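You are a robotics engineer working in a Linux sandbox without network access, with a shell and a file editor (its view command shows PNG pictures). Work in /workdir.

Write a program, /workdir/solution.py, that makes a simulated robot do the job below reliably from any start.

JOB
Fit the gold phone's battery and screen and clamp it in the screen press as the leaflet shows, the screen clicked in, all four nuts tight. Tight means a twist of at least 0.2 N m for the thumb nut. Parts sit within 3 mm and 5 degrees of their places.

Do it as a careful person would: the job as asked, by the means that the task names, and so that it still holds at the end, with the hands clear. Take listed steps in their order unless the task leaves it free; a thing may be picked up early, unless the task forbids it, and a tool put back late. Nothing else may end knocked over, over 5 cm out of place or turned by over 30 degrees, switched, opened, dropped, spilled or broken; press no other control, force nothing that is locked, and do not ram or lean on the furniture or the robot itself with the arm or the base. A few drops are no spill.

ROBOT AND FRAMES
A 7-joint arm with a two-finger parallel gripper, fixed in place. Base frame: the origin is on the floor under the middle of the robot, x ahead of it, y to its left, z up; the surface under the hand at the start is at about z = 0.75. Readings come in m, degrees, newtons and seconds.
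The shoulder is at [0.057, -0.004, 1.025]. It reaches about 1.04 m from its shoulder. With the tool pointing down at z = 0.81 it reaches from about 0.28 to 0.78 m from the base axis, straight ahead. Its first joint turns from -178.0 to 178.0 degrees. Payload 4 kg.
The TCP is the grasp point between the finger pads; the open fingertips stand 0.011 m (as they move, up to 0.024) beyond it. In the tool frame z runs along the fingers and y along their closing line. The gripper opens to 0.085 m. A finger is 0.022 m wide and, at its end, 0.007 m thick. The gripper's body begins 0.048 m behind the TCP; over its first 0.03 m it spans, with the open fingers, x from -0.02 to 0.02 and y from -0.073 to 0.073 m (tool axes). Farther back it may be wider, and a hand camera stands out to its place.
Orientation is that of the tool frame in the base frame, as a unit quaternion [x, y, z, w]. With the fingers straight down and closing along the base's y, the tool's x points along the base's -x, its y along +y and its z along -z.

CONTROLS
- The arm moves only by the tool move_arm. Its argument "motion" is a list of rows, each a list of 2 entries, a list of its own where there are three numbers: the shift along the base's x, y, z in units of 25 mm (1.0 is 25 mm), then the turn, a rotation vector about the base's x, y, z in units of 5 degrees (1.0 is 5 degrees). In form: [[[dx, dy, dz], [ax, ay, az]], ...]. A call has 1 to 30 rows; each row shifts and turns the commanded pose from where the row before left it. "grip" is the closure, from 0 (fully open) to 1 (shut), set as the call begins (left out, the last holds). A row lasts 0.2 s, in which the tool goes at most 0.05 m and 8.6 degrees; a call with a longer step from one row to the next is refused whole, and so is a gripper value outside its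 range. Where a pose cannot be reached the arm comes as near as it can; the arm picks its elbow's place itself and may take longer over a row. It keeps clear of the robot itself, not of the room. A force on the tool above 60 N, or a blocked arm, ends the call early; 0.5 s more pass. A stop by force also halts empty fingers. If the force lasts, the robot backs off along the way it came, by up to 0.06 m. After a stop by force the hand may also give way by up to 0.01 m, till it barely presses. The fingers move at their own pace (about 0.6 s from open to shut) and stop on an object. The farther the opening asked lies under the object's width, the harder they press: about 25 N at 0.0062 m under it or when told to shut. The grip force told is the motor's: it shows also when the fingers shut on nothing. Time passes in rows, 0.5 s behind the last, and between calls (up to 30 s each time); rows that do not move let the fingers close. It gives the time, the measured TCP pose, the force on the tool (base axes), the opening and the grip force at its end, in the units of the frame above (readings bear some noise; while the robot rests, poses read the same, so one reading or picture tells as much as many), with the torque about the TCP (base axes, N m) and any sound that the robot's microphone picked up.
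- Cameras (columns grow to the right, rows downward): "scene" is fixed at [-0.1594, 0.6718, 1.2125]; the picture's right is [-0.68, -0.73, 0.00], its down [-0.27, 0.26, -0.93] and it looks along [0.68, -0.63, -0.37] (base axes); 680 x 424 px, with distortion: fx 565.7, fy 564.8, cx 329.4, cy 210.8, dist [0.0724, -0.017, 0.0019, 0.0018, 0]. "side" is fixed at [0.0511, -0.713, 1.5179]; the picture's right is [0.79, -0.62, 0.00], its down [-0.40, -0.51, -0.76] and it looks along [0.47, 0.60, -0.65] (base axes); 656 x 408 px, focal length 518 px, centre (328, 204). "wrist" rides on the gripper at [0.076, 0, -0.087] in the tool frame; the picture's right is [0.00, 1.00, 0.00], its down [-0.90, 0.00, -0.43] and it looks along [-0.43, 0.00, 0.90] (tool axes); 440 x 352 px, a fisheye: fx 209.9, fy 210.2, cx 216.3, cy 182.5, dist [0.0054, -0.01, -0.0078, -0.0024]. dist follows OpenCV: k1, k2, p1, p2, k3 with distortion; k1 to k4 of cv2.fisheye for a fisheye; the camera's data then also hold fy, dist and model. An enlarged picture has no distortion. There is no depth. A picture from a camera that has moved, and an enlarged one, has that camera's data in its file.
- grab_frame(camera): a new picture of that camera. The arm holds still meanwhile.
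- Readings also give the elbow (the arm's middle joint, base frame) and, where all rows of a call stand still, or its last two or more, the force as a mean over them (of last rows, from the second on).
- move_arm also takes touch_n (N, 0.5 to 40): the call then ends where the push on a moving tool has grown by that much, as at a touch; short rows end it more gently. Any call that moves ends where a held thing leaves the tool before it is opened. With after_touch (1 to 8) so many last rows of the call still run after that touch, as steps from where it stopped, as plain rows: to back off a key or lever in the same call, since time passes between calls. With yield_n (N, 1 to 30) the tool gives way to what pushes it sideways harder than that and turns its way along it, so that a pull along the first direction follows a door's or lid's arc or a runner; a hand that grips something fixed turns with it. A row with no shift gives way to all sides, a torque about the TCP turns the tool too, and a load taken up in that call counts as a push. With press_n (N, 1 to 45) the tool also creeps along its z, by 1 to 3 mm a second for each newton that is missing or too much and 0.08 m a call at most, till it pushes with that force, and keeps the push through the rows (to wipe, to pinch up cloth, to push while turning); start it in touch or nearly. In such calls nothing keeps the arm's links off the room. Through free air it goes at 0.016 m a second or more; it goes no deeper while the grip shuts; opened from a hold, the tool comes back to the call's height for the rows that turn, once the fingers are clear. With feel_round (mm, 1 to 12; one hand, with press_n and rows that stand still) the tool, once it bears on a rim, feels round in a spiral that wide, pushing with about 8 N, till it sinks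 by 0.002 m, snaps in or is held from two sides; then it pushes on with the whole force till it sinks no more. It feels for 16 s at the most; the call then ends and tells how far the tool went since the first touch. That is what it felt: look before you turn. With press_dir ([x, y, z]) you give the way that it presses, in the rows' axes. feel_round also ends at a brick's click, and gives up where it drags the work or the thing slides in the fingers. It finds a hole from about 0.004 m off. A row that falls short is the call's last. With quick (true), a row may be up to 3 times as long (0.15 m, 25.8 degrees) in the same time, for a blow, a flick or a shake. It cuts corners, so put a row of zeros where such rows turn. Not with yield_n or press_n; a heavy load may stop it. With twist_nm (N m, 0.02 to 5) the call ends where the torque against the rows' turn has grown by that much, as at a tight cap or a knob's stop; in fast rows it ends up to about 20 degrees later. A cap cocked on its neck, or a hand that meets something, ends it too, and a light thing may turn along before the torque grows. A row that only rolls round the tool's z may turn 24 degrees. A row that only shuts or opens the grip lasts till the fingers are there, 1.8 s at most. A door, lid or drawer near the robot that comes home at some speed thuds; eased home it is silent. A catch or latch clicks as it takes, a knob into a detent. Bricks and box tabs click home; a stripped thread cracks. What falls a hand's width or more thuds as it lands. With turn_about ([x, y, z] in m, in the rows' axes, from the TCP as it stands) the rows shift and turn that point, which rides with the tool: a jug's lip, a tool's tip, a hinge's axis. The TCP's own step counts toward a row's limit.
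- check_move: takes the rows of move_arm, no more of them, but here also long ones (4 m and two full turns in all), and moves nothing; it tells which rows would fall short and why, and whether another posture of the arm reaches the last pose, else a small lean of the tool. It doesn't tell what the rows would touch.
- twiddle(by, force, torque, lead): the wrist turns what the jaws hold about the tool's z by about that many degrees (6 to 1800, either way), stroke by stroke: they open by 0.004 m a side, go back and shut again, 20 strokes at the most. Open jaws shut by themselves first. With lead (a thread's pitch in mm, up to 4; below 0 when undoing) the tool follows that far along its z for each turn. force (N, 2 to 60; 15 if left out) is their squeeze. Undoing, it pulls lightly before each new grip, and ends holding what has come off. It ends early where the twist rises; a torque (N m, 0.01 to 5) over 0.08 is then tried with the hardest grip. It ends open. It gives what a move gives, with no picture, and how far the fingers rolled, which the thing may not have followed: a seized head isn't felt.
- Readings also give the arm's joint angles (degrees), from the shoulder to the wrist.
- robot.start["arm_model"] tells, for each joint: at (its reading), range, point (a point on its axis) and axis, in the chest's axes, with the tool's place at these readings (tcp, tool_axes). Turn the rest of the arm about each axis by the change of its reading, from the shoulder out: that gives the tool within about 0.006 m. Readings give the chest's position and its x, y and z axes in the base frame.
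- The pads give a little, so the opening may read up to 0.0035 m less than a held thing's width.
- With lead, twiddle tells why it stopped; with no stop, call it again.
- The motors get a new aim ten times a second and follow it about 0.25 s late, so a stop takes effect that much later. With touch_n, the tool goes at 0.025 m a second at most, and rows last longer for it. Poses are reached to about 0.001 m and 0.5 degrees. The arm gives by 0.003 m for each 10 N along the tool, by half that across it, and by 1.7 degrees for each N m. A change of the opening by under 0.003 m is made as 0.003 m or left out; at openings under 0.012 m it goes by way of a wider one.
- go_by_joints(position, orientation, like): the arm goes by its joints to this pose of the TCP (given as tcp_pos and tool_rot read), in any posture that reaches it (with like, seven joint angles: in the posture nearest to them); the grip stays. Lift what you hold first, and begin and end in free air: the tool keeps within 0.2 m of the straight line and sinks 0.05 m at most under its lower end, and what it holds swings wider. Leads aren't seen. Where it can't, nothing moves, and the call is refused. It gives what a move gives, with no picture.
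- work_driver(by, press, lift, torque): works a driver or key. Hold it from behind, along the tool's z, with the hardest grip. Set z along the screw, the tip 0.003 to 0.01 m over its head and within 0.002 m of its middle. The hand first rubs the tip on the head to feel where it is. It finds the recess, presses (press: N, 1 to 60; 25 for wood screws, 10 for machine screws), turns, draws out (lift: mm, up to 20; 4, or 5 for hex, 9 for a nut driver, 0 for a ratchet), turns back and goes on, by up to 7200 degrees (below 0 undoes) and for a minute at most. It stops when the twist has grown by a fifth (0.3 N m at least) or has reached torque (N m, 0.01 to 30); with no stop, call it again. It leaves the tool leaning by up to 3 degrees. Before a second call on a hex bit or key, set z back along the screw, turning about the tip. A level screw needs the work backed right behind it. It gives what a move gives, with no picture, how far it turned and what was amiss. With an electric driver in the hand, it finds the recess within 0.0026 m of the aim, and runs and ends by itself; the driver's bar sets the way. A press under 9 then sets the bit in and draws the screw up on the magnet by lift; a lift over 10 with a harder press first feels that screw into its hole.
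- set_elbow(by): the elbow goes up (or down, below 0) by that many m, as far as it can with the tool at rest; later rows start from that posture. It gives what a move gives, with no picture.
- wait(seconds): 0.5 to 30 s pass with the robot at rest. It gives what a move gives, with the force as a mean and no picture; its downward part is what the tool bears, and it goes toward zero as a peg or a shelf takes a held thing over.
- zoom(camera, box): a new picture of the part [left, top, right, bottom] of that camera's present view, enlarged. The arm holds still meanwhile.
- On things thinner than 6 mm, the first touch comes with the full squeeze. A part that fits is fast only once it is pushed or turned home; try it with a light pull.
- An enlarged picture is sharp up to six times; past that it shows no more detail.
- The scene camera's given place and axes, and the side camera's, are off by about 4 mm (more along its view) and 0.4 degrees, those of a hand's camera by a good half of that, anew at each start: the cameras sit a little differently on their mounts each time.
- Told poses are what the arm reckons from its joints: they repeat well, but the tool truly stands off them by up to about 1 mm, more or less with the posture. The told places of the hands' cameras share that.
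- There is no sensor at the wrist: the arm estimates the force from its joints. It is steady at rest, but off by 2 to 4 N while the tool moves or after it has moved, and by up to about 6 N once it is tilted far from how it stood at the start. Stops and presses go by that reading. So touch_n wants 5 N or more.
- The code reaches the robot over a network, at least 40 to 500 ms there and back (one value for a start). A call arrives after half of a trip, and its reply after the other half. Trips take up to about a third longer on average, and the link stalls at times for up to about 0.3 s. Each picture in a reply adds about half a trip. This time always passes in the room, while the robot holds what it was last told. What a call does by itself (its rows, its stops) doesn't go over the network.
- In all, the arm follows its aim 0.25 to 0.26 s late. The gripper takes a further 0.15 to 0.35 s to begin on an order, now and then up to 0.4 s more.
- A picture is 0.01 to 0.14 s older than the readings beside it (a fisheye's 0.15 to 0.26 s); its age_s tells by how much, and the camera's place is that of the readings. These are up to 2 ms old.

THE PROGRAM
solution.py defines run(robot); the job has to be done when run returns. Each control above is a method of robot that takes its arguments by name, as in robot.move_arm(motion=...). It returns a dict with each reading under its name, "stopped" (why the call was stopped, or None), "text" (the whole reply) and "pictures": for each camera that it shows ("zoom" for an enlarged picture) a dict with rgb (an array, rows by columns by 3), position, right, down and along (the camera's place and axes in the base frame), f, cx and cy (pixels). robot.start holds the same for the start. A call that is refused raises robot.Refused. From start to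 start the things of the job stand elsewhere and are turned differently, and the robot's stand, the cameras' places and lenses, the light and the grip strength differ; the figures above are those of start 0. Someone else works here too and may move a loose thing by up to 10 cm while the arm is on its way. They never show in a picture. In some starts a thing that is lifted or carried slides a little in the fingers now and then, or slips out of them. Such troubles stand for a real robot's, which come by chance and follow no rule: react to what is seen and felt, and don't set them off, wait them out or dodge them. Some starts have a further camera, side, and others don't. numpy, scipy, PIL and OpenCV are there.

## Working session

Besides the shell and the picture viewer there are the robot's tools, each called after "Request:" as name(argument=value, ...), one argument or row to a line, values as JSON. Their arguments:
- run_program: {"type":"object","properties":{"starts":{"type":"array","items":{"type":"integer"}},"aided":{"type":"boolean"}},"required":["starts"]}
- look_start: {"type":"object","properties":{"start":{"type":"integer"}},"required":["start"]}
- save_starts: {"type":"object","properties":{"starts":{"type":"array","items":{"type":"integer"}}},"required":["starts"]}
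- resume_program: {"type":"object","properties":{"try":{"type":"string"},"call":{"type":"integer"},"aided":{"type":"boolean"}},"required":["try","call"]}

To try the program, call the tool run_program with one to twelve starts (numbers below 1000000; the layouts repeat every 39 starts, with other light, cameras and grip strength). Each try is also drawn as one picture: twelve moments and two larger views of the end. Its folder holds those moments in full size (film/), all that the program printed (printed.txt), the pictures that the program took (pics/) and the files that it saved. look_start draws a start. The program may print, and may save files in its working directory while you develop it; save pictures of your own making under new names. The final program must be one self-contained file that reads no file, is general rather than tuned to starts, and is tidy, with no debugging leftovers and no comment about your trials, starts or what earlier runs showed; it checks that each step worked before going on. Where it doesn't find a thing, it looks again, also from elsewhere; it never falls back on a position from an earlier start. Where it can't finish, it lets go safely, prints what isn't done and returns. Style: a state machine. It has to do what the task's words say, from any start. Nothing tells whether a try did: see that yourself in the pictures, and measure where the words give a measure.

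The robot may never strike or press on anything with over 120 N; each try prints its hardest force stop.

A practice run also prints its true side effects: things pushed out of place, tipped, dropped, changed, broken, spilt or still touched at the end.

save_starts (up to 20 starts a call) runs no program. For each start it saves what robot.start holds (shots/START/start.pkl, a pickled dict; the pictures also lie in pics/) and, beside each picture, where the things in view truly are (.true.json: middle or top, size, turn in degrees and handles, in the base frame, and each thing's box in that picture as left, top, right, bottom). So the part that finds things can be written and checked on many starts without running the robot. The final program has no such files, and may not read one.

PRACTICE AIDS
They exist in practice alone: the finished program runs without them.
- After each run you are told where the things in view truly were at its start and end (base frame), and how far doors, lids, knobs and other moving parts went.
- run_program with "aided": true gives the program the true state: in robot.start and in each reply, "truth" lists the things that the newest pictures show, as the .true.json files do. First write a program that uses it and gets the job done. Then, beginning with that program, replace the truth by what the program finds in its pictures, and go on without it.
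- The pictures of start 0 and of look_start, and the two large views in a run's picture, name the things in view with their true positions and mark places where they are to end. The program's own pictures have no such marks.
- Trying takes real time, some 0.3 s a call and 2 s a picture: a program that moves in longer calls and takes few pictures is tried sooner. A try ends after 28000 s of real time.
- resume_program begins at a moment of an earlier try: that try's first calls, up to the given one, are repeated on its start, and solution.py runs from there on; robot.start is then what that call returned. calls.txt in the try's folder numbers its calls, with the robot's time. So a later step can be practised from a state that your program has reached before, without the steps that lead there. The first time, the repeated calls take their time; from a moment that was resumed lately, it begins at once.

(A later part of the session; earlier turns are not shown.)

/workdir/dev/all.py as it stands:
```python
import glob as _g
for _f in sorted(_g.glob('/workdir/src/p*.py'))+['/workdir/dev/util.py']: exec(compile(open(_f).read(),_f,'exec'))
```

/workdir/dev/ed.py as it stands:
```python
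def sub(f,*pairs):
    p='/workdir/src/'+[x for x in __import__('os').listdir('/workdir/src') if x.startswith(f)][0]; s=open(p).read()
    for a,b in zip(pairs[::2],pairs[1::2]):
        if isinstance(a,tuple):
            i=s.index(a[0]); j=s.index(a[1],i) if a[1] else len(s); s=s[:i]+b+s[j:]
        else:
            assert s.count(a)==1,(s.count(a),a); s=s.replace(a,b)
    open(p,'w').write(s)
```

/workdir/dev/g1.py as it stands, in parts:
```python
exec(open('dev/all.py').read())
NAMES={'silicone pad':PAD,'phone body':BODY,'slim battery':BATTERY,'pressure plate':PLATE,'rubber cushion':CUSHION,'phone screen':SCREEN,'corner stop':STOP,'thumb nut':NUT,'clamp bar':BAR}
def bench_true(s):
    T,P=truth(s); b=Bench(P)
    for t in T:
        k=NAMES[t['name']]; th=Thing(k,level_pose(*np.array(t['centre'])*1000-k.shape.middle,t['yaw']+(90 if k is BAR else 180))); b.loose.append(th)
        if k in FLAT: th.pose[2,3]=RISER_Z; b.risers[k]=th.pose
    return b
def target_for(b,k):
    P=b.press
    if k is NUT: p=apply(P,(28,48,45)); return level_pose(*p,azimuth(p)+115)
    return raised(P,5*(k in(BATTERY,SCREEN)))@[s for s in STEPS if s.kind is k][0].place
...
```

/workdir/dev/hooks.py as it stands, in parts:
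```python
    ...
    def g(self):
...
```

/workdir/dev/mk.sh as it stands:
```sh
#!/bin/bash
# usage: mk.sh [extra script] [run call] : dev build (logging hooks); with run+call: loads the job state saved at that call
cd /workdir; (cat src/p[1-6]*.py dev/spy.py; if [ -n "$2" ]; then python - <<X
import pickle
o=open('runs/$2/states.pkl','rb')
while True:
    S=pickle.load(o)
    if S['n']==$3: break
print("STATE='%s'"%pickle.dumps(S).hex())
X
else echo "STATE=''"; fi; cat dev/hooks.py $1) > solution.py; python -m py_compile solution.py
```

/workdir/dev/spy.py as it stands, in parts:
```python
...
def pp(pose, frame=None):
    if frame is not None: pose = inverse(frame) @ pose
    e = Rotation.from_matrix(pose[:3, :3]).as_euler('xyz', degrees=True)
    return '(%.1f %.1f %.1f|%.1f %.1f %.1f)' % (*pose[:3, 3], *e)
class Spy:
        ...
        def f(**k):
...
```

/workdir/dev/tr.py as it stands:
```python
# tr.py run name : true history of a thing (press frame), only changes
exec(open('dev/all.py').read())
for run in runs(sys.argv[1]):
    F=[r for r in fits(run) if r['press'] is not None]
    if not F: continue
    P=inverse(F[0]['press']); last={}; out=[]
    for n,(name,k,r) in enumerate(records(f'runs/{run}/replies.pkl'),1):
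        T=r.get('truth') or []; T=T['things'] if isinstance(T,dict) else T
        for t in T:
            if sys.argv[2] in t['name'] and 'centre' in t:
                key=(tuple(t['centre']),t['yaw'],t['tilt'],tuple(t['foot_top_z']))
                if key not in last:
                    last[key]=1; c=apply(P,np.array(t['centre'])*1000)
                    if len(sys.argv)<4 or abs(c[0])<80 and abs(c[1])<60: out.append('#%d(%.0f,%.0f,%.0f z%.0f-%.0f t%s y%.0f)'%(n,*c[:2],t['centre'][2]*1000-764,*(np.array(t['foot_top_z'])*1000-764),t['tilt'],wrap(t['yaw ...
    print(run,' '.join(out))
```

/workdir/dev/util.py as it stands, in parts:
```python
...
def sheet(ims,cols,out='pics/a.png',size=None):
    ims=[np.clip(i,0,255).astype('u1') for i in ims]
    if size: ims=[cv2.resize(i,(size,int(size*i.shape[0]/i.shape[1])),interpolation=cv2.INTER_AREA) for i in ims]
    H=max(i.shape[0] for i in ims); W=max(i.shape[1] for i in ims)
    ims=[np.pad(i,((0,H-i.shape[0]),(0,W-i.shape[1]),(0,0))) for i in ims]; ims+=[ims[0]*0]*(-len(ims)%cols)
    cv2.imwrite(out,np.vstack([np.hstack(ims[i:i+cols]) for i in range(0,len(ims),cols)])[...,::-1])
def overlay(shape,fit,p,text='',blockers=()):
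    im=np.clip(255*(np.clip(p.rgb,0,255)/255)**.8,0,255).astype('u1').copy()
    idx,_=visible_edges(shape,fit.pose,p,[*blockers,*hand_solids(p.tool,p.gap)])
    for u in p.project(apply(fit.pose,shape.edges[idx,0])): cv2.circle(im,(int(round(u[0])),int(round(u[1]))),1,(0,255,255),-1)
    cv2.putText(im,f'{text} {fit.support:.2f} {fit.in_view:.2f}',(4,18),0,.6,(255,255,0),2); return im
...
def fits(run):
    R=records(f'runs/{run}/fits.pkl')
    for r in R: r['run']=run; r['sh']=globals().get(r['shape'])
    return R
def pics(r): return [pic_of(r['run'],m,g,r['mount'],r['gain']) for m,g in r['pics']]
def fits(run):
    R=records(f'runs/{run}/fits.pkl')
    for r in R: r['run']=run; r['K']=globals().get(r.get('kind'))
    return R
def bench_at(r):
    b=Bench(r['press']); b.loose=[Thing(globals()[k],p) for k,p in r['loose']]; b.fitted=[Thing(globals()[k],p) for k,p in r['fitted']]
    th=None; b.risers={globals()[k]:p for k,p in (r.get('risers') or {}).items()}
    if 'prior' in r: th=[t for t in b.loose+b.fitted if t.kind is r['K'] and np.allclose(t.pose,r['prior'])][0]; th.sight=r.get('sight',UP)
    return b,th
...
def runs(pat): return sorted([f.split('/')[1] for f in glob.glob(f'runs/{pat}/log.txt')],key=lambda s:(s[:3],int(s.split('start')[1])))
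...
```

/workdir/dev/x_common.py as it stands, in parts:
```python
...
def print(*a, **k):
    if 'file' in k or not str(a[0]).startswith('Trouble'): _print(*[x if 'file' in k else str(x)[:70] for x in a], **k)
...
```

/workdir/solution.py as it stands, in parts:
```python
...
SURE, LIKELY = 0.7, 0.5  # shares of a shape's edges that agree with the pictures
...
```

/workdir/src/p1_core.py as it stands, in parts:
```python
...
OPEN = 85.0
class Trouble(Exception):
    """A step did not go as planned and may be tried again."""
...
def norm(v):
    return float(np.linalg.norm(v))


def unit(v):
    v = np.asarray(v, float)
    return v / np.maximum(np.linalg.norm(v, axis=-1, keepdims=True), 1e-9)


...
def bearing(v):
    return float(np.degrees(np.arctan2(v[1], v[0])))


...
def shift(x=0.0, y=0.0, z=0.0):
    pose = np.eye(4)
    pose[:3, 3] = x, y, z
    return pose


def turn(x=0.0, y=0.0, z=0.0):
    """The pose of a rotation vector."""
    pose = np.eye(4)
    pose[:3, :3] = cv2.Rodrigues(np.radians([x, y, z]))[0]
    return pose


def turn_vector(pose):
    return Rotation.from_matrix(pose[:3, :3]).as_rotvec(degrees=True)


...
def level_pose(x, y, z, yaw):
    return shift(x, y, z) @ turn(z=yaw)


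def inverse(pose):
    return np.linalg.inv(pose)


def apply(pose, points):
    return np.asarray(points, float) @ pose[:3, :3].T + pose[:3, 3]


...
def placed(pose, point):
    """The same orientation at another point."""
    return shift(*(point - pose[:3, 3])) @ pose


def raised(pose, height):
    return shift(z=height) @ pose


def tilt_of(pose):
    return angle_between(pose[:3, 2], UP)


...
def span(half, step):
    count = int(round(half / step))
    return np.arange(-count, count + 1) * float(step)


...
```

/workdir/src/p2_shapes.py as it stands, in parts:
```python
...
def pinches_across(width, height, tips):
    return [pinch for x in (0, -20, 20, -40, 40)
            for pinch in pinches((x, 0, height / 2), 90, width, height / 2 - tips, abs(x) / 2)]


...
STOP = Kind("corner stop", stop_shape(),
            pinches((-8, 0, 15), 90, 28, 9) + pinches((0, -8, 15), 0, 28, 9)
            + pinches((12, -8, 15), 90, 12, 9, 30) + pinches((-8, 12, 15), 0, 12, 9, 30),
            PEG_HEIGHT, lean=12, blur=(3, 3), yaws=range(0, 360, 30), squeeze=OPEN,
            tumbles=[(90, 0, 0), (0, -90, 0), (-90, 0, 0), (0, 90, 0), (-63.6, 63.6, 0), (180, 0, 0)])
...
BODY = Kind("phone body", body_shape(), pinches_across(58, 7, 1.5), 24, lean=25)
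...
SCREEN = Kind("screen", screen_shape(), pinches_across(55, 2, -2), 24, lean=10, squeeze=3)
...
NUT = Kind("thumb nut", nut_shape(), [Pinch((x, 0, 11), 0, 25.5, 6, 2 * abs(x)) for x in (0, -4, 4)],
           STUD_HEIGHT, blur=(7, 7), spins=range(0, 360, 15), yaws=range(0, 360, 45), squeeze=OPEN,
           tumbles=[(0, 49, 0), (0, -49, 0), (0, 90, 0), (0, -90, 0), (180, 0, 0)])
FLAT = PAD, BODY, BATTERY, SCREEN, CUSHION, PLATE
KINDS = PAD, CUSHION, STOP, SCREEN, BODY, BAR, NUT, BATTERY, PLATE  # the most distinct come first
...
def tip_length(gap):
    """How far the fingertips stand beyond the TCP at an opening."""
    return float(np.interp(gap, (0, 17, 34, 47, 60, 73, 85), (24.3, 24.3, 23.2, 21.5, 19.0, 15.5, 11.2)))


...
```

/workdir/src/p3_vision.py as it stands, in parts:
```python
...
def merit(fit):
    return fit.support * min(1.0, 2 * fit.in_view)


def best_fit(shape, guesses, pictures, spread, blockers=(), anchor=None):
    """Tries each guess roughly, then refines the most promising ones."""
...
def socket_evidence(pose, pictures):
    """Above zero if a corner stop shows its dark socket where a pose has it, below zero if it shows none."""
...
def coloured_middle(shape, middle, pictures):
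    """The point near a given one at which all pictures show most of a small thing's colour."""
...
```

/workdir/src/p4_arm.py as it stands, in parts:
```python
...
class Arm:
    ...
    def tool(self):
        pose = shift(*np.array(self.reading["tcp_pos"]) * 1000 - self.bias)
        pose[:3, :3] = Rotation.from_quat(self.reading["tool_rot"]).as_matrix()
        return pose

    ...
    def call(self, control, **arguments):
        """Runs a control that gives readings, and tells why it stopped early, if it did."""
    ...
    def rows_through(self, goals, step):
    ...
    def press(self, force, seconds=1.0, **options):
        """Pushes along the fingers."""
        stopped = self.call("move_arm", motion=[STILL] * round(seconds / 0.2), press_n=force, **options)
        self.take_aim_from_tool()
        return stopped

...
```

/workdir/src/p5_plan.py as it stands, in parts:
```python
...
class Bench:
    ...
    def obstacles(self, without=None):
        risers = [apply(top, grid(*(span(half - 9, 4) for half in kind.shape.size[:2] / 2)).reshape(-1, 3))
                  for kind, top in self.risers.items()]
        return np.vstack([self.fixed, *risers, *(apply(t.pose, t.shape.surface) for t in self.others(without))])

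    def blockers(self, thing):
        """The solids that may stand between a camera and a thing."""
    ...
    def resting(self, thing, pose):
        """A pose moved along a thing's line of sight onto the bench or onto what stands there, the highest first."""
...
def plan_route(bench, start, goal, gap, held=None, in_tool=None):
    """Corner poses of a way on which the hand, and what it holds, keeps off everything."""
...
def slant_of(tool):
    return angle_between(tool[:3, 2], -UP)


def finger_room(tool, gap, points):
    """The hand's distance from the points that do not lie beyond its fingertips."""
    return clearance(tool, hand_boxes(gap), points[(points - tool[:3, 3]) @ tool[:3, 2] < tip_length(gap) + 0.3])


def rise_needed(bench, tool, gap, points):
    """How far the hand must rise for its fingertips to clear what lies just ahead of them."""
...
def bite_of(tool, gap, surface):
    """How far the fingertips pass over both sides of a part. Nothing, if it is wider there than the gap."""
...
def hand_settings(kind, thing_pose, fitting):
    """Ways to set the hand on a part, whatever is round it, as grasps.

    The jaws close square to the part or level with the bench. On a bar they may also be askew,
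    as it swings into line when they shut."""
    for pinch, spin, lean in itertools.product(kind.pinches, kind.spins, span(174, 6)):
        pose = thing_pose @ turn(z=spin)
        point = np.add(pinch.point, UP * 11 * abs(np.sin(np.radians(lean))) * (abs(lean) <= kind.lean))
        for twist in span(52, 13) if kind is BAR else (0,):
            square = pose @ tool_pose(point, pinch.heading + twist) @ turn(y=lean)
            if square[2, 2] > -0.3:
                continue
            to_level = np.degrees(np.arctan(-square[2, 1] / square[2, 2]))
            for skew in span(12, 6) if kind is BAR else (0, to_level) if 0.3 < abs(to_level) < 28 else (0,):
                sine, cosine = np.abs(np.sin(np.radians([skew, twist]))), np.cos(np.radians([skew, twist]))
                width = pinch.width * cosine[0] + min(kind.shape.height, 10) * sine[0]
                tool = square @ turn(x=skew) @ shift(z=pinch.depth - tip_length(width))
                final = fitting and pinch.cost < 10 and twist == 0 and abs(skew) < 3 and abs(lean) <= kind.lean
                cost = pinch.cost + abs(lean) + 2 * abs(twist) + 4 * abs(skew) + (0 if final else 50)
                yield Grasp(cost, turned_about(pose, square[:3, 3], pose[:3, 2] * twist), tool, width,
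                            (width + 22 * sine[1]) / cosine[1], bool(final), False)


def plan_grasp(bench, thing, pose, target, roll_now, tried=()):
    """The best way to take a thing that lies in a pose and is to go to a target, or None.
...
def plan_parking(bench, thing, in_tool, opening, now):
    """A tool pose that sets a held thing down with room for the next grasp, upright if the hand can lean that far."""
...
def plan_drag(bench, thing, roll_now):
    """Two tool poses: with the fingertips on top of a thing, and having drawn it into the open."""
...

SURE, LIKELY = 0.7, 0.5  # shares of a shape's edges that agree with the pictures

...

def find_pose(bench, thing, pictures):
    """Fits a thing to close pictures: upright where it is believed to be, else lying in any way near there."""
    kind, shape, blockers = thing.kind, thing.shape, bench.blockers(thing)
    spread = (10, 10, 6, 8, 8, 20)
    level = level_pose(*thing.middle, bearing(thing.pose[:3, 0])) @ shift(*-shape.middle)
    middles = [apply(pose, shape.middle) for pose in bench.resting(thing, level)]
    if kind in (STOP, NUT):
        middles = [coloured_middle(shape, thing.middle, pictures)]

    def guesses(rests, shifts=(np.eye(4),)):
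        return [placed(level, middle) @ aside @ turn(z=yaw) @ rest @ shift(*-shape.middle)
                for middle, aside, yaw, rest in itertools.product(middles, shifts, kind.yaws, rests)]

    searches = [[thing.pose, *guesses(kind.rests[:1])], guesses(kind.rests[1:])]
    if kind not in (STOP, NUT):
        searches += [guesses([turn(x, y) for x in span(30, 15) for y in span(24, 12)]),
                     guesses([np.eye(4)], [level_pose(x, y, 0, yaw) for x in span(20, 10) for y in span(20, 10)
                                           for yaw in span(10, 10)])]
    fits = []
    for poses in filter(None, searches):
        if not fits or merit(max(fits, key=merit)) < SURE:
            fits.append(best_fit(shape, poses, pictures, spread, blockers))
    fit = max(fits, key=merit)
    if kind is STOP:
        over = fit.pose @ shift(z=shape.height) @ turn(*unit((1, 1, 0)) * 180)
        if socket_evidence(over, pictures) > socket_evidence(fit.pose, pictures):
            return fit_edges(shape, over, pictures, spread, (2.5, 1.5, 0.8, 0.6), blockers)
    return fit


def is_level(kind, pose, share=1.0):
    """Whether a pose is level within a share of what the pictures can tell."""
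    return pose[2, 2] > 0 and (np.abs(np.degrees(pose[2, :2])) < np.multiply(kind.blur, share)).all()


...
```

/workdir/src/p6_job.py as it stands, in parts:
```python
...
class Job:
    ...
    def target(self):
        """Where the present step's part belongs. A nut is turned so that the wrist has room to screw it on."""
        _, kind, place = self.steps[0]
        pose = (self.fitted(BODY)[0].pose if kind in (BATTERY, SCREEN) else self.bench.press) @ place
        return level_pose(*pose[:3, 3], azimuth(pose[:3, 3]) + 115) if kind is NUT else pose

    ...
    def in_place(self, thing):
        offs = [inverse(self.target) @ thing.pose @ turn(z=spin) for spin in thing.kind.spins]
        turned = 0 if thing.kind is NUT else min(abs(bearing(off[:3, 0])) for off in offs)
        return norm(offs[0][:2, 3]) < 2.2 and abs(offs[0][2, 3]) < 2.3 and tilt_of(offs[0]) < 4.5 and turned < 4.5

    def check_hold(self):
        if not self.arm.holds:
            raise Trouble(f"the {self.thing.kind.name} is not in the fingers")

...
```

```bash
cd /workdir && cat >> dev/util.py <<'X'
TRUE={'STOP':'corner stop','PAD':'silicone pad','BODY':'phone body','BATTERY':'slim battery','SCREEN':'phone screen','CUSHION':'rubber cushion','PLATE':'pressure plate','BAR':'clamp bar','NUT':'thumb nut'}
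def true_near(r,point):
    T=r['truth'] or []; T=T['things'] if isinstance(T,dict) else T
    T=[t for t in T if t['name']==TRUE[r['kind']] and 'centre' in t]
    return min(T,key=lambda t:norm(np.array(t['centre'])*1000-point)) if T else None
def judge(r,pose):
    m=apply(pose,r['K'].shape.middle); t=true_near(r,m)
    if t is None: return 999,0,None
    dt=abs(tilt_of(pose)-t['tilt'])
    if r['kind'] in('BAR','PAD','CUSHION','PLATE'): dt=min(dt,abs(180-tilt_of(pose)-t['tilt']))
    return norm(np.array(t['centre'])*1000-m),dt,t
X
cat > dev/v9.py <<'X'
# replay find_pose on recorded pictures; print the wrong ones. v9.py runpattern [kinds] [only: old-bad]
exec(open('dev/all.py').read())
from multiprocessing import Pool
cv2.setNumThreads(1)
def one(r):
    b,th=bench_at(r); t0=time.time(); f=find_pose(b,th,pics(r)); d,dt,t=judge(r,f.pose); dp=judge(r,r['prior'])[0]
    ok=f.support>=LIKELY and f.in_view>=.3; good=d<4.5 and dt<(8 if r['kind'] in('NUT','BATTERY') else 5)
    tag='ok' if ok and good else 'absent' if not ok and dp>35 else 'WRONG' if ok else 'MISS'
    return tag,time.time()-t0,f"{r['run'].replace('_start','s')}:{r['n']} {r['kind']} {tag} {f.support:.2f}/{f.in_view:.1f} (was {r['support']:.2f}) d{d:.0f} dt{dt:.0f} prior{dp:.0f} true t{t and t['tilt']} {t and apply(inverse(r['press']),np.array(t['centre'])*1000).round()}"
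R=[r for run in runs(sys.argv[1]) for r in fits(run) if r['tag']=='pose' and (len(sys.argv)<3 or sys.argv[2]=='all' or r['kind'] in sys.argv[2])]
if len(sys.argv)>3: R=[r for r in R if r['support']<.7 or judge(r,r['pose'])[0]>4.5 or judge(r,r['pose'])[1]>5]
with Pool(2) as p: out=p.map(one,R,1)
import collections; print(collections.Counter(o[0] for o in out),'mean %.1fs max %.0fs'%(np.mean([o[1] for o in out]),max(o[1] for o in out)))
for o in out:
    if o[0] in('WRONG','MISS'): print(o[2])
X
export OMP_NUM_THREADS=1 OPENBLAS_NUM_THREADS=1; time python dev/v9.py '016*'
```

```text
multiprocessing.pool.RemoteTraceback: 
"""
Traceback (most recent call last):
  File "/workdir/dev/v9.py", line 6, in one
    b,th=bench_at(r); t0=time.time(); f=find_pose(b,th,pics(r)); d,dt,t=judge(r,f.pose); dp=judge(r,r['prior'])[0]
         ~~~~~~~~^^^
  File "/workdir/dev/util.py", line 47, in bench_at
    if 'prior' in r: th=[t for t in b.loose+b.fitted if t.kind is r['K'] and np.allclose(t.pose,r['prior'])][0]; th.sight=r.get('sight',UP)
                        ~~~~~~~~~~~~~~~~~~~~~~~~~~~~~~~~~~~~~~~~~~~~~~~~~~~~~~~~~~~~~~~~~~~~~~~~~~~~~~~~~~~~^^^
IndexError: list index out of range
"""

The above exception was the direct cause of the following exception:

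Traceback (most recent call last):
  File "/workdir/dev/v9.py", line 12, in <module>
    with Pool(2) as p: out=p.map(one,R,1)
                           ~~~~~^^^^^^^^^
IndexError: list index out of range

real	0m1.103s
user	0m1.359s
sys	0m0.133s
```

```bash
cd /workdir && sed -i 's/^def one(r):/def one(i):\n    r=R[i]/; s/p.map(one,R,1)/p.map(one,range(len(R)),1)/' dev/v9.py; export OMP_NUM_THREADS=1 OPENBLAS_NUM_THREADS=1; time python dev/v9.py '016*' 2>&1 | tail -20
```

```text
Counter({'ok': 223, 'absent': 5, 'WRONG': 1}) mean 0.6s max 3s
016s7:614 NUT WRONG 0.70/1.0 (was 0.69) d4 dt110 prior9 true t139 [110.   9.  -0.]
real	1m7.961s
user	2m11.917s
sys	0m1.680s
```

```bash
cd /workdir && rm -f pics/a.png && cat > /tmp/t.py <<'X'
exec(open('dev/all.py').read())
ims=[]
R=[r for run in runs('016*') for r in fits(run) if r['tag']=='pose' and r['kind']=='NUT' and (judge(r,r['pose'])[2] or {}).get('tilt',0)>20 and judge(r,r['prior'])[0]<30]
seen=set()
for r in R:
    t=judge(r,r['pose'])[2]
    if tuple(t['centre']) in seen: continue
    seen.add(tuple(t['centre']))
    b,th=bench_at(r); P=pics(r); m=coloured_middle(NUT.shape,th.middle,P); F=[]
    for a in (0,49,90,135,180):
        f=best_fit(NUT.shape,[shift(*m)@turn(z=y)@turn(y=a)@shift(z=-8) for y in range(0,360,45)],P,(10,10,6,8,8,20)); F.append(f)
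    print(r['run'],r['n'],'true',t['tilt'],' '.join('%.0f:%.2f'%(tilt_of(f.pose),f.support) for f in F))
    f=min(F,key=lambda f:abs(tilt_of(f.pose)-t['tilt']))
    ims+=[overlay(NUT.shape,f,p,str(r['n'])) for p in P]
sheet(ims[:12],6,size=300)
X
python /tmp/t.py
```

```text
016_start0 1076 true 90 11:0.44 41:0.50 90:0.83 97:0.56 165:0.37
016_start0 1124 true 90 13:0.49 44:0.49 90:0.83 129:0.51 161:0.48
016_start0 1151 true 49 10:0.63 50:0.77 50:0.58 130:0.53 163:0.52
016_start6 718 true 49 14:0.52 51:0.81 113:0.53 117:0.52 175:0.41
016_start7 292 true 180 6:0.49 44:0.42 72:0.39 128:0.34 178:0.71
016_start7 614 true 139 10:0.66 29:0.68 48:0.63 139:0.73 165:0.57
016_start12 948 true 49 14:0.63 50:0.82 86:0.55 137:0.56 163:0.54
016_start12 976 true 49 7:0.59 50:0.76 50:0.56 144:0.52 170:0.48
016_start12 1124 true 49 7:0.53 50:0.81 83:0.53 121:0.53 176:0.44
```

View /workdir/pics/a.png

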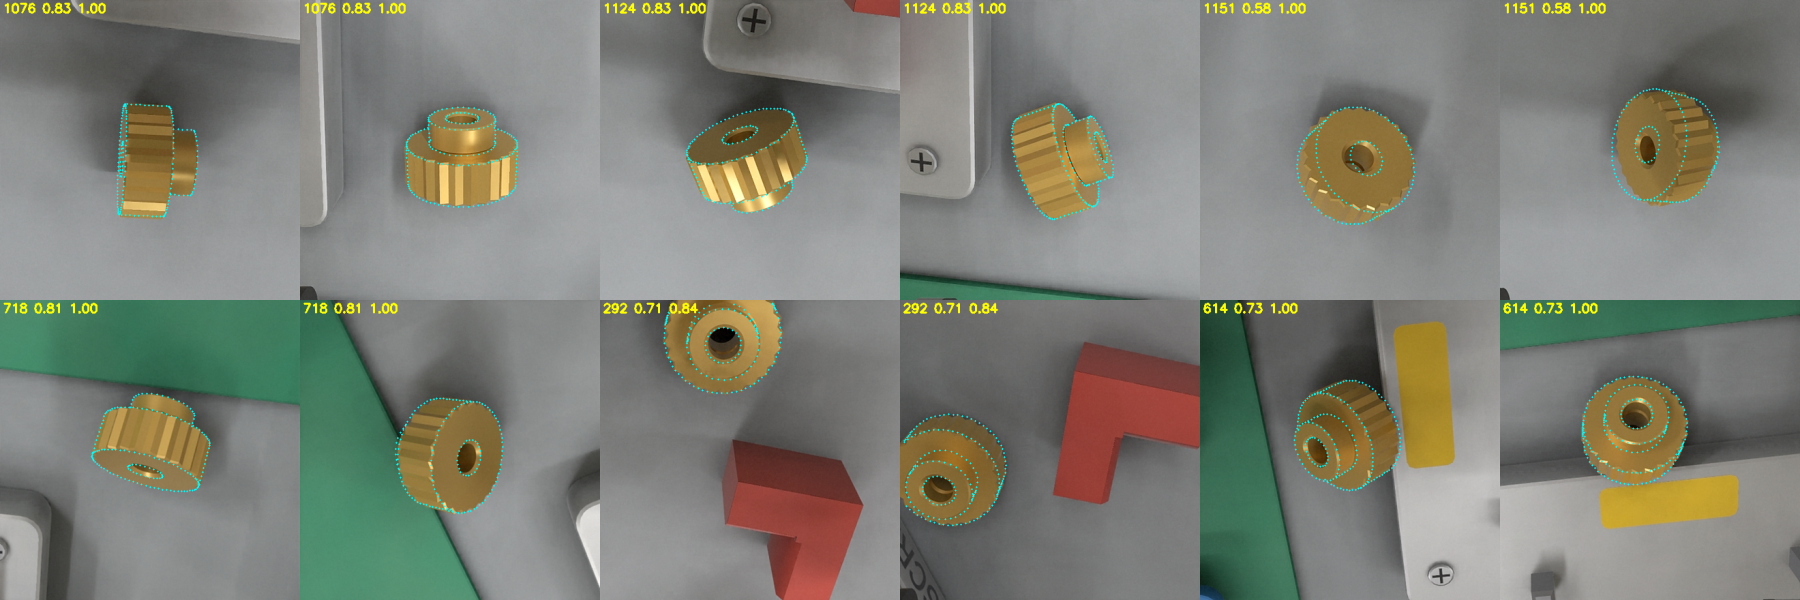

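```bash
cd /workdir && cat > /tmp/t.py <<'X'
exec(open('dev/all.py').read())
R=[r for run in runs('016*') for r in fits(run) if r['tag']=='pose' and r['kind']=='NUT' and judge(r,r['prior'])[0]<30]
TABLE_Z=700; D={0:[],180:[],135:[]}
for r in R:
    t=judge(r,r['pose'])[2]
    if 20<t['tilt']<130: continue
    b,th=bench_at(r); P=pics(r); m=coloured_middle(NUT.shape,th.middle,P); F=[]
    for a in (0,180,135):
        f=best_fit(NUT.shape,[shift(*m)@turn(z=y)@turn(y=a)@shift(z=-8) for y in range(0,360,45 if a==135 else 360)],P,(10,10,6,8,8,20),b.blockers(th)); F.append(f.support)
    D[0 if t['tilt']<20 else 180].append(F[1]-F[0])
    if t['tilt']<20: D[135].append(F[2]-F[0])
for k in D: print(k,np.sort(D[k])[-14:])
X
python /tmp/t.py
```

```text
0 [-0.2  -0.2  -0.2  -0.2  -0.2  -0.2  -0.19 -0.19 -0.19 -0.18 -0.17 -0.15 -0.15 -0.14]
180 [-0.08 -0.03  0.    0.03  0.04  0.04  0.05  0.05  0.06  0.06  0.07]
135 [-0.21 -0.21 -0.21 -0.2  -0.2  -0.2  -0.2  -0.19 -0.19 -0.19 -0.19 -0.18 -0.18 -0.13]
```

```bash
cd /workdir && python - <<'X'
exec(open('dev/ed.py').read())
sub('p2','(0, -90, 0), (180, 0, 0)])\nFLAT','(0, -90, 0), (0, 135, 0), (180, 0, 0)])\nFLAT')
sub('p5',('def find_pose','def is_level'),'''def find_pose(bench, thing, pictures):
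    """Fits a thing to close pictures, trying the ways in which it may lie near where it is believed to be."""
    kind, shape, blockers = thing.kind, thing.shape, bench.blockers(thing)
    level = level_pose(*thing.middle, bearing(thing.pose[:3, 0]))

    def search(middles, changes, *more):
        guesses = [placed(level, middle) @ turn(z=yaw) @ change @ shift(*-shape.middle)
                   for middle, yaw, change in itertools.product(middles, kind.yaws, changes)]
        return best_fit(shape, [*guesses, *more], pictures, (10, 10, 6, 8, 8, 20), blockers)

    if kind in (STOP, NUT):
        middles = [coloured_middle(shape, thing.middle, pictures)]
        others = [[rest] for rest in kind.rests[1:]]
    else:
        middles = [apply(pose, shape.middle) for pose in bench.resting(thing, level @ shift(*-shape.middle))]
        others = [kind.rests[1:] + [turn(x, y) for x in span(45, 15) for y in span(24, 12)],
                  [level_pose(x, y, 0, yaw) for x in span(20, 10) for y in span(20, 10) for yaw in span(10, 10)]]
    fits = [search(middles, kind.rests[:1], thing.pose)]
    for changes in others:
        if kind is NUT or max(map(merit, fits)) < SURE:
            fits.append(search(middles, changes))
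    # A nut's collar hardly shows against its head, so that poses with the collar up get an allowance.
    fit = max(fits, key=lambda fit: merit(fit) + 0.1 * (kind is NUT and tilt_of(fit.pose) > 120))
    if kind is STOP:
        over = fit.pose @ shift(z=shape.height) @ turn(*unit((1, 1, 0)) * 180)
        if socket_evidence(over, pictures) > socket_evidence(fit.pose, pictures):
            return search([], [], over)
    return fit


''','SURE, LIKELY = 0.7, 0.5','SURE, LIKELY = 0.75, 0.5')
X
cat > dev/x_common.py <<'X'
X0 = {0: 0.4568, 1: 0.4222, 2: 0.3875, 3: 0.5399, 4: 0.4883, 5: 0.3922, 6: 0.4537, 7: 0.4237, 8: 0.4148, 9: 0.3771, 10: 0.4495, 11: 0.4649, 12: 0.3688, 13: 0.3008, 14: 0.3358, 15: 0.3736, 16: 0.3517, 17: 0.4204, 18: 0.4402, 19: 0.4522}
def which(J):
    x = J.arm.robot.start['tcp_pos'][0]; k = min(X0, key=lambda k: abs(X0[k] - x)); return k if abs(X0[k] - x) < 4e-4 else None
MOST_ATTEMPTS = 16
CAP = 3000
_print = print
def print(*a, **k):
    if 'file' in k or not str(a[0]).startswith('Trouble'): _print(*[x if 'file' in k else str(x)[:70] for x in a], **k)
DONE = set()
def once(*key):
    if key in DONE: return False
    DONE.add(key); return True
def drop(J, seed=0, lo=0.0):
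    arm = J.arm; k = J.thing.kind; rng = np.random.default_rng([seed, which(J) or 0, len(J.steps)])
    goal = raised(J.target @ inverse(J.in_tool), J.bench.press[2, 3] + (30 if k is STOP else 62) - J.target[2, 3])
    rows = arm.rows_through(plan_route(J.bench, arm.aim, goal, arm.gap, J.thing, J.in_tool), 22)
    n = max(0, int(len(rows) * rng.uniform(lo, 1.0)) - 3)
    if n: arm.call('move_arm', motion=rows[:n][:30])
    arm.call('move_arm', motion=rows[n:n + 5], grip=float(max(0, 1 - (arm.gap + 5) / OPEN)))
    raise Trouble('synthetic drop')
def BEFORE(J, name):
    if J.arm.reading['clock'] > CAP and name in ('locate', 'survey'): raise SystemExit
    return TRIAL(J, name, which(J))
X
cat > dev/x1.py <<'X'
def TRIAL(J, name, w):
    if w in (2, 3, 4, 7, 10, 11, 13):
        if name == 'carry' and once('drop', len(J.steps)): drop(J)
        if name in ('run_down', 'tighten'): return J.step_done
    if w == 14:
        if name == 'plan' and J.thing.kind is not BODY and once('drag', J.thing.kind): return J.drag
        if name == 'insert' and J.thing.kind is SCREEN and once('off'): J.in_tool = J.in_tool @ shift(1.5, 0)
        if name == 'run_down' and once('takeoff'): return J.take_off
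        if name == 'tighten': return J.step_done
X
cat dev/x_common.py dev/x1.py > /tmp/x.py; dev/mk.sh /tmp/x.py
export OMP_NUM_THREADS=1 OPENBLAS_NUM_THREADS=1; python dev/v9.py '016*' 2>&1 | tail; cat > /tmp/t.py <<'X'
__name__='x'; exec(open('dev/g1.py').read())
b=bench_true(14)
for th in b.loose[::2]:
    t0=time.time(); a,e=plan_drag(b,th,0); print(th.kind.name,pp(th.pose,b.press),pp(a@turn(x=180),b.press),pp(e@turn(x=180),b.press),'%.1f'%(time.time()-t0))
th=[t for t in b.loose if t.kind is SCREEN][0]; home=th.pose
for pose in (b.press@level_pose(0,150,-14,10), home@shift(36,-26,-1)@turn(x=14.4), home@shift(50,0,-2.5)@turn(y=5)):
    th.pose=pose; g=plan_grasp(b,th,pose,target_for(b,SCREEN),0); print(g and (pp(g.tool@turn(x=180),pose),g.cost,g[3:]))
    if g: print(pp(plan_parking(b,th,inverse(g.tool)@g.pose,67,raised(g.tool,40))@inverse(g.tool)@g.pose,b.press))
X
python /tmp/t.py; python -m pyflakes --version 2>&1 | head -1
```

```text
Counter({'ok': 223, 'absent': 5, 'WRONG': 1}) mean 1.1s max 4s
016s12:1105 NUT WRONG 0.77/1.0 (was 0.77) d1 dt9 prior1 true t0 [-27. -48.  53.]
corner stop (306 -80 -11|0 0 164) (306 -80 37.3|0 0 -77.8) (326 -80 37.3|0 0 -77.8) 0.4
corner stop (21 88 -14|0 0 4) (21 88 34.3|0 0 -109.4) (59.6 98.4 34.3|0 0 -109.4) 0.5
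silicone pad (210 80 -3|0 0 0) (210 80 26.3|0 0 -85.5) (230 80 26.3|0 0 -85.5) 1.4
battery (210 -90 -3|0 0 0) (210 -90 25.3|0 0 -86.7) (230 -90 25.3|0 0 -86.7) 0.6
pressure plate (-205 -24 -3|0 0 0) (-205 -24 30.3|0 0 -124.6) (-185 -24 30.3|0 0 -124.6) 1.3
clamp bar (-379 70 -14|0 0 -74) (-379 76.3 24.5|11.7 -9.5 -141.5) (-339 76.3 24.5|11.7 -9.5 -141.5) 0.8
thumb nut (355 126 -12|0 0 91) (355 126 28.3|0 0 -65.8) (326.7 154.3 28.3|0 0 -65.8) 0.5
thumb nut (367 12 -14|0 0 -5) (367 12 26.3|0 0 -69.5) (338.7 40.3 26.3|0 0 -69.5) 0.6
('(40 0 20.8|0 0 180)', np.float64(104.58828746785704), (np.float64(55.0), np.float64(69.0), False, np.True_))
(-205 150 -3|0 0 0)
None
('(0 0 18|0 0 180)', np.float64(16.7807098744763), (np.float64(55.0), np.float64(69.0), True, False))
(-205 150 -3|0 0 0)
python3.13: No module named pyflakes
```

```bash
cd /workdir && cat > /tmp/t.py <<'X'
__name__='x'; exec(open('dev/g1.py').read())
b=bench_true(14)
th=[t for t in b.loose if t.kind is SCREEN][0]; home=th.pose
th.pose=pose=home@shift(36,-26,-1)@turn(x=14.4); here=b.obstacles(th)
print([(t.kind.name,pp(t.pose,b.press)) for t in b.loose if norm(t.middle-th.middle)<110])
for g in sorted(hand_settings(SCREEN,pose,True),key=lambda g:g.cost):
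    if abs(g.tool[2,1])<.01 and slant_of(g.tool)<1:
        r=rise_needed(b,g.tool,g.width,here); t=raised(g.tool,max(r,0)); print(round(g.cost),pp(g.tool,b.press),'%.1f %.1f %.1f'%(r,bite_of(t,g.width,apply(pose,SCREEN.shape.surface)),finger_room(t,g.width+7,here)))
X
python /tmp/t.py
```

```text
[('cushion', '(-205 64 -3|0 0 0)'), ('screen', '(-169 124 -4|14.4 0 0)')]
108 (-169 123.8 14.2|180 0 0) 3.8 0.0 0.0
108 (-169 123.8 14.2|180 0 180) 3.8 0.0 0.0
118 (-189 123.8 14.2|180 0 0) 3.8 0.0 0.0
118 (-149 123.8 14.2|180 0 0) 4.8 0.0 0.0
118 (-189 123.8 14.2|180 0 180) 3.8 0.0 0.0
118 (-149 123.8 14.2|180 0 180) 4.8 0.0 0.0
128 (-209 123.8 14.2|180 0 0) 3.8 0.0 0.0
128 (-129 123.8 14.2|180 0 0) -4.2 0.0 4.0
128 (-209 123.8 14.2|180 0 180) 3.8 0.0 0.0
128 (-129 123.8 14.2|180 0 180) -4.2 0.0 4.0
```

```bash
cd /workdir && python - <<'X'
exec(open('dev/ed.py').read())
sub('p5','shift(z=pinch.depth - tip_length(width))\n                final','shift(z=pinch.depth + pinch.width / 2 * sine[0] - tip_length(width))\n                final')
sub('p2','for x in (0, -20, 20, -40, 40)','for x in (0, -20, 20, -35, 35, -50, 50)')
sub('p6',('        turned = 0 if','\n    def check_hold'),'''        turned = 0 if thing.kind is NUT else min(norm(turn_vector(off)) for off in offs)
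        return norm(offs[0][:2, 3]) < 2.2 and abs(offs[0][2, 3]) < 2.3 and turned < 4.5
''')
X
python /tmp/t.py | tail -4; cat dev/x_common.py dev/x1.py > /tmp/x.py; dev/mk.sh /tmp/x.py
```

```text
133 (-219 123.8 7.3|180 0 0) 2.7 1.5 0.0
133 (-119 123.8 7.3|180 0 0) 2.7 1.7 14.0
133 (-219 123.8 7.3|180 0 180) 2.7 1.5 0.0
133 (-119 123.8 7.3|180 0 180) 2.7 1.7 14.0
```

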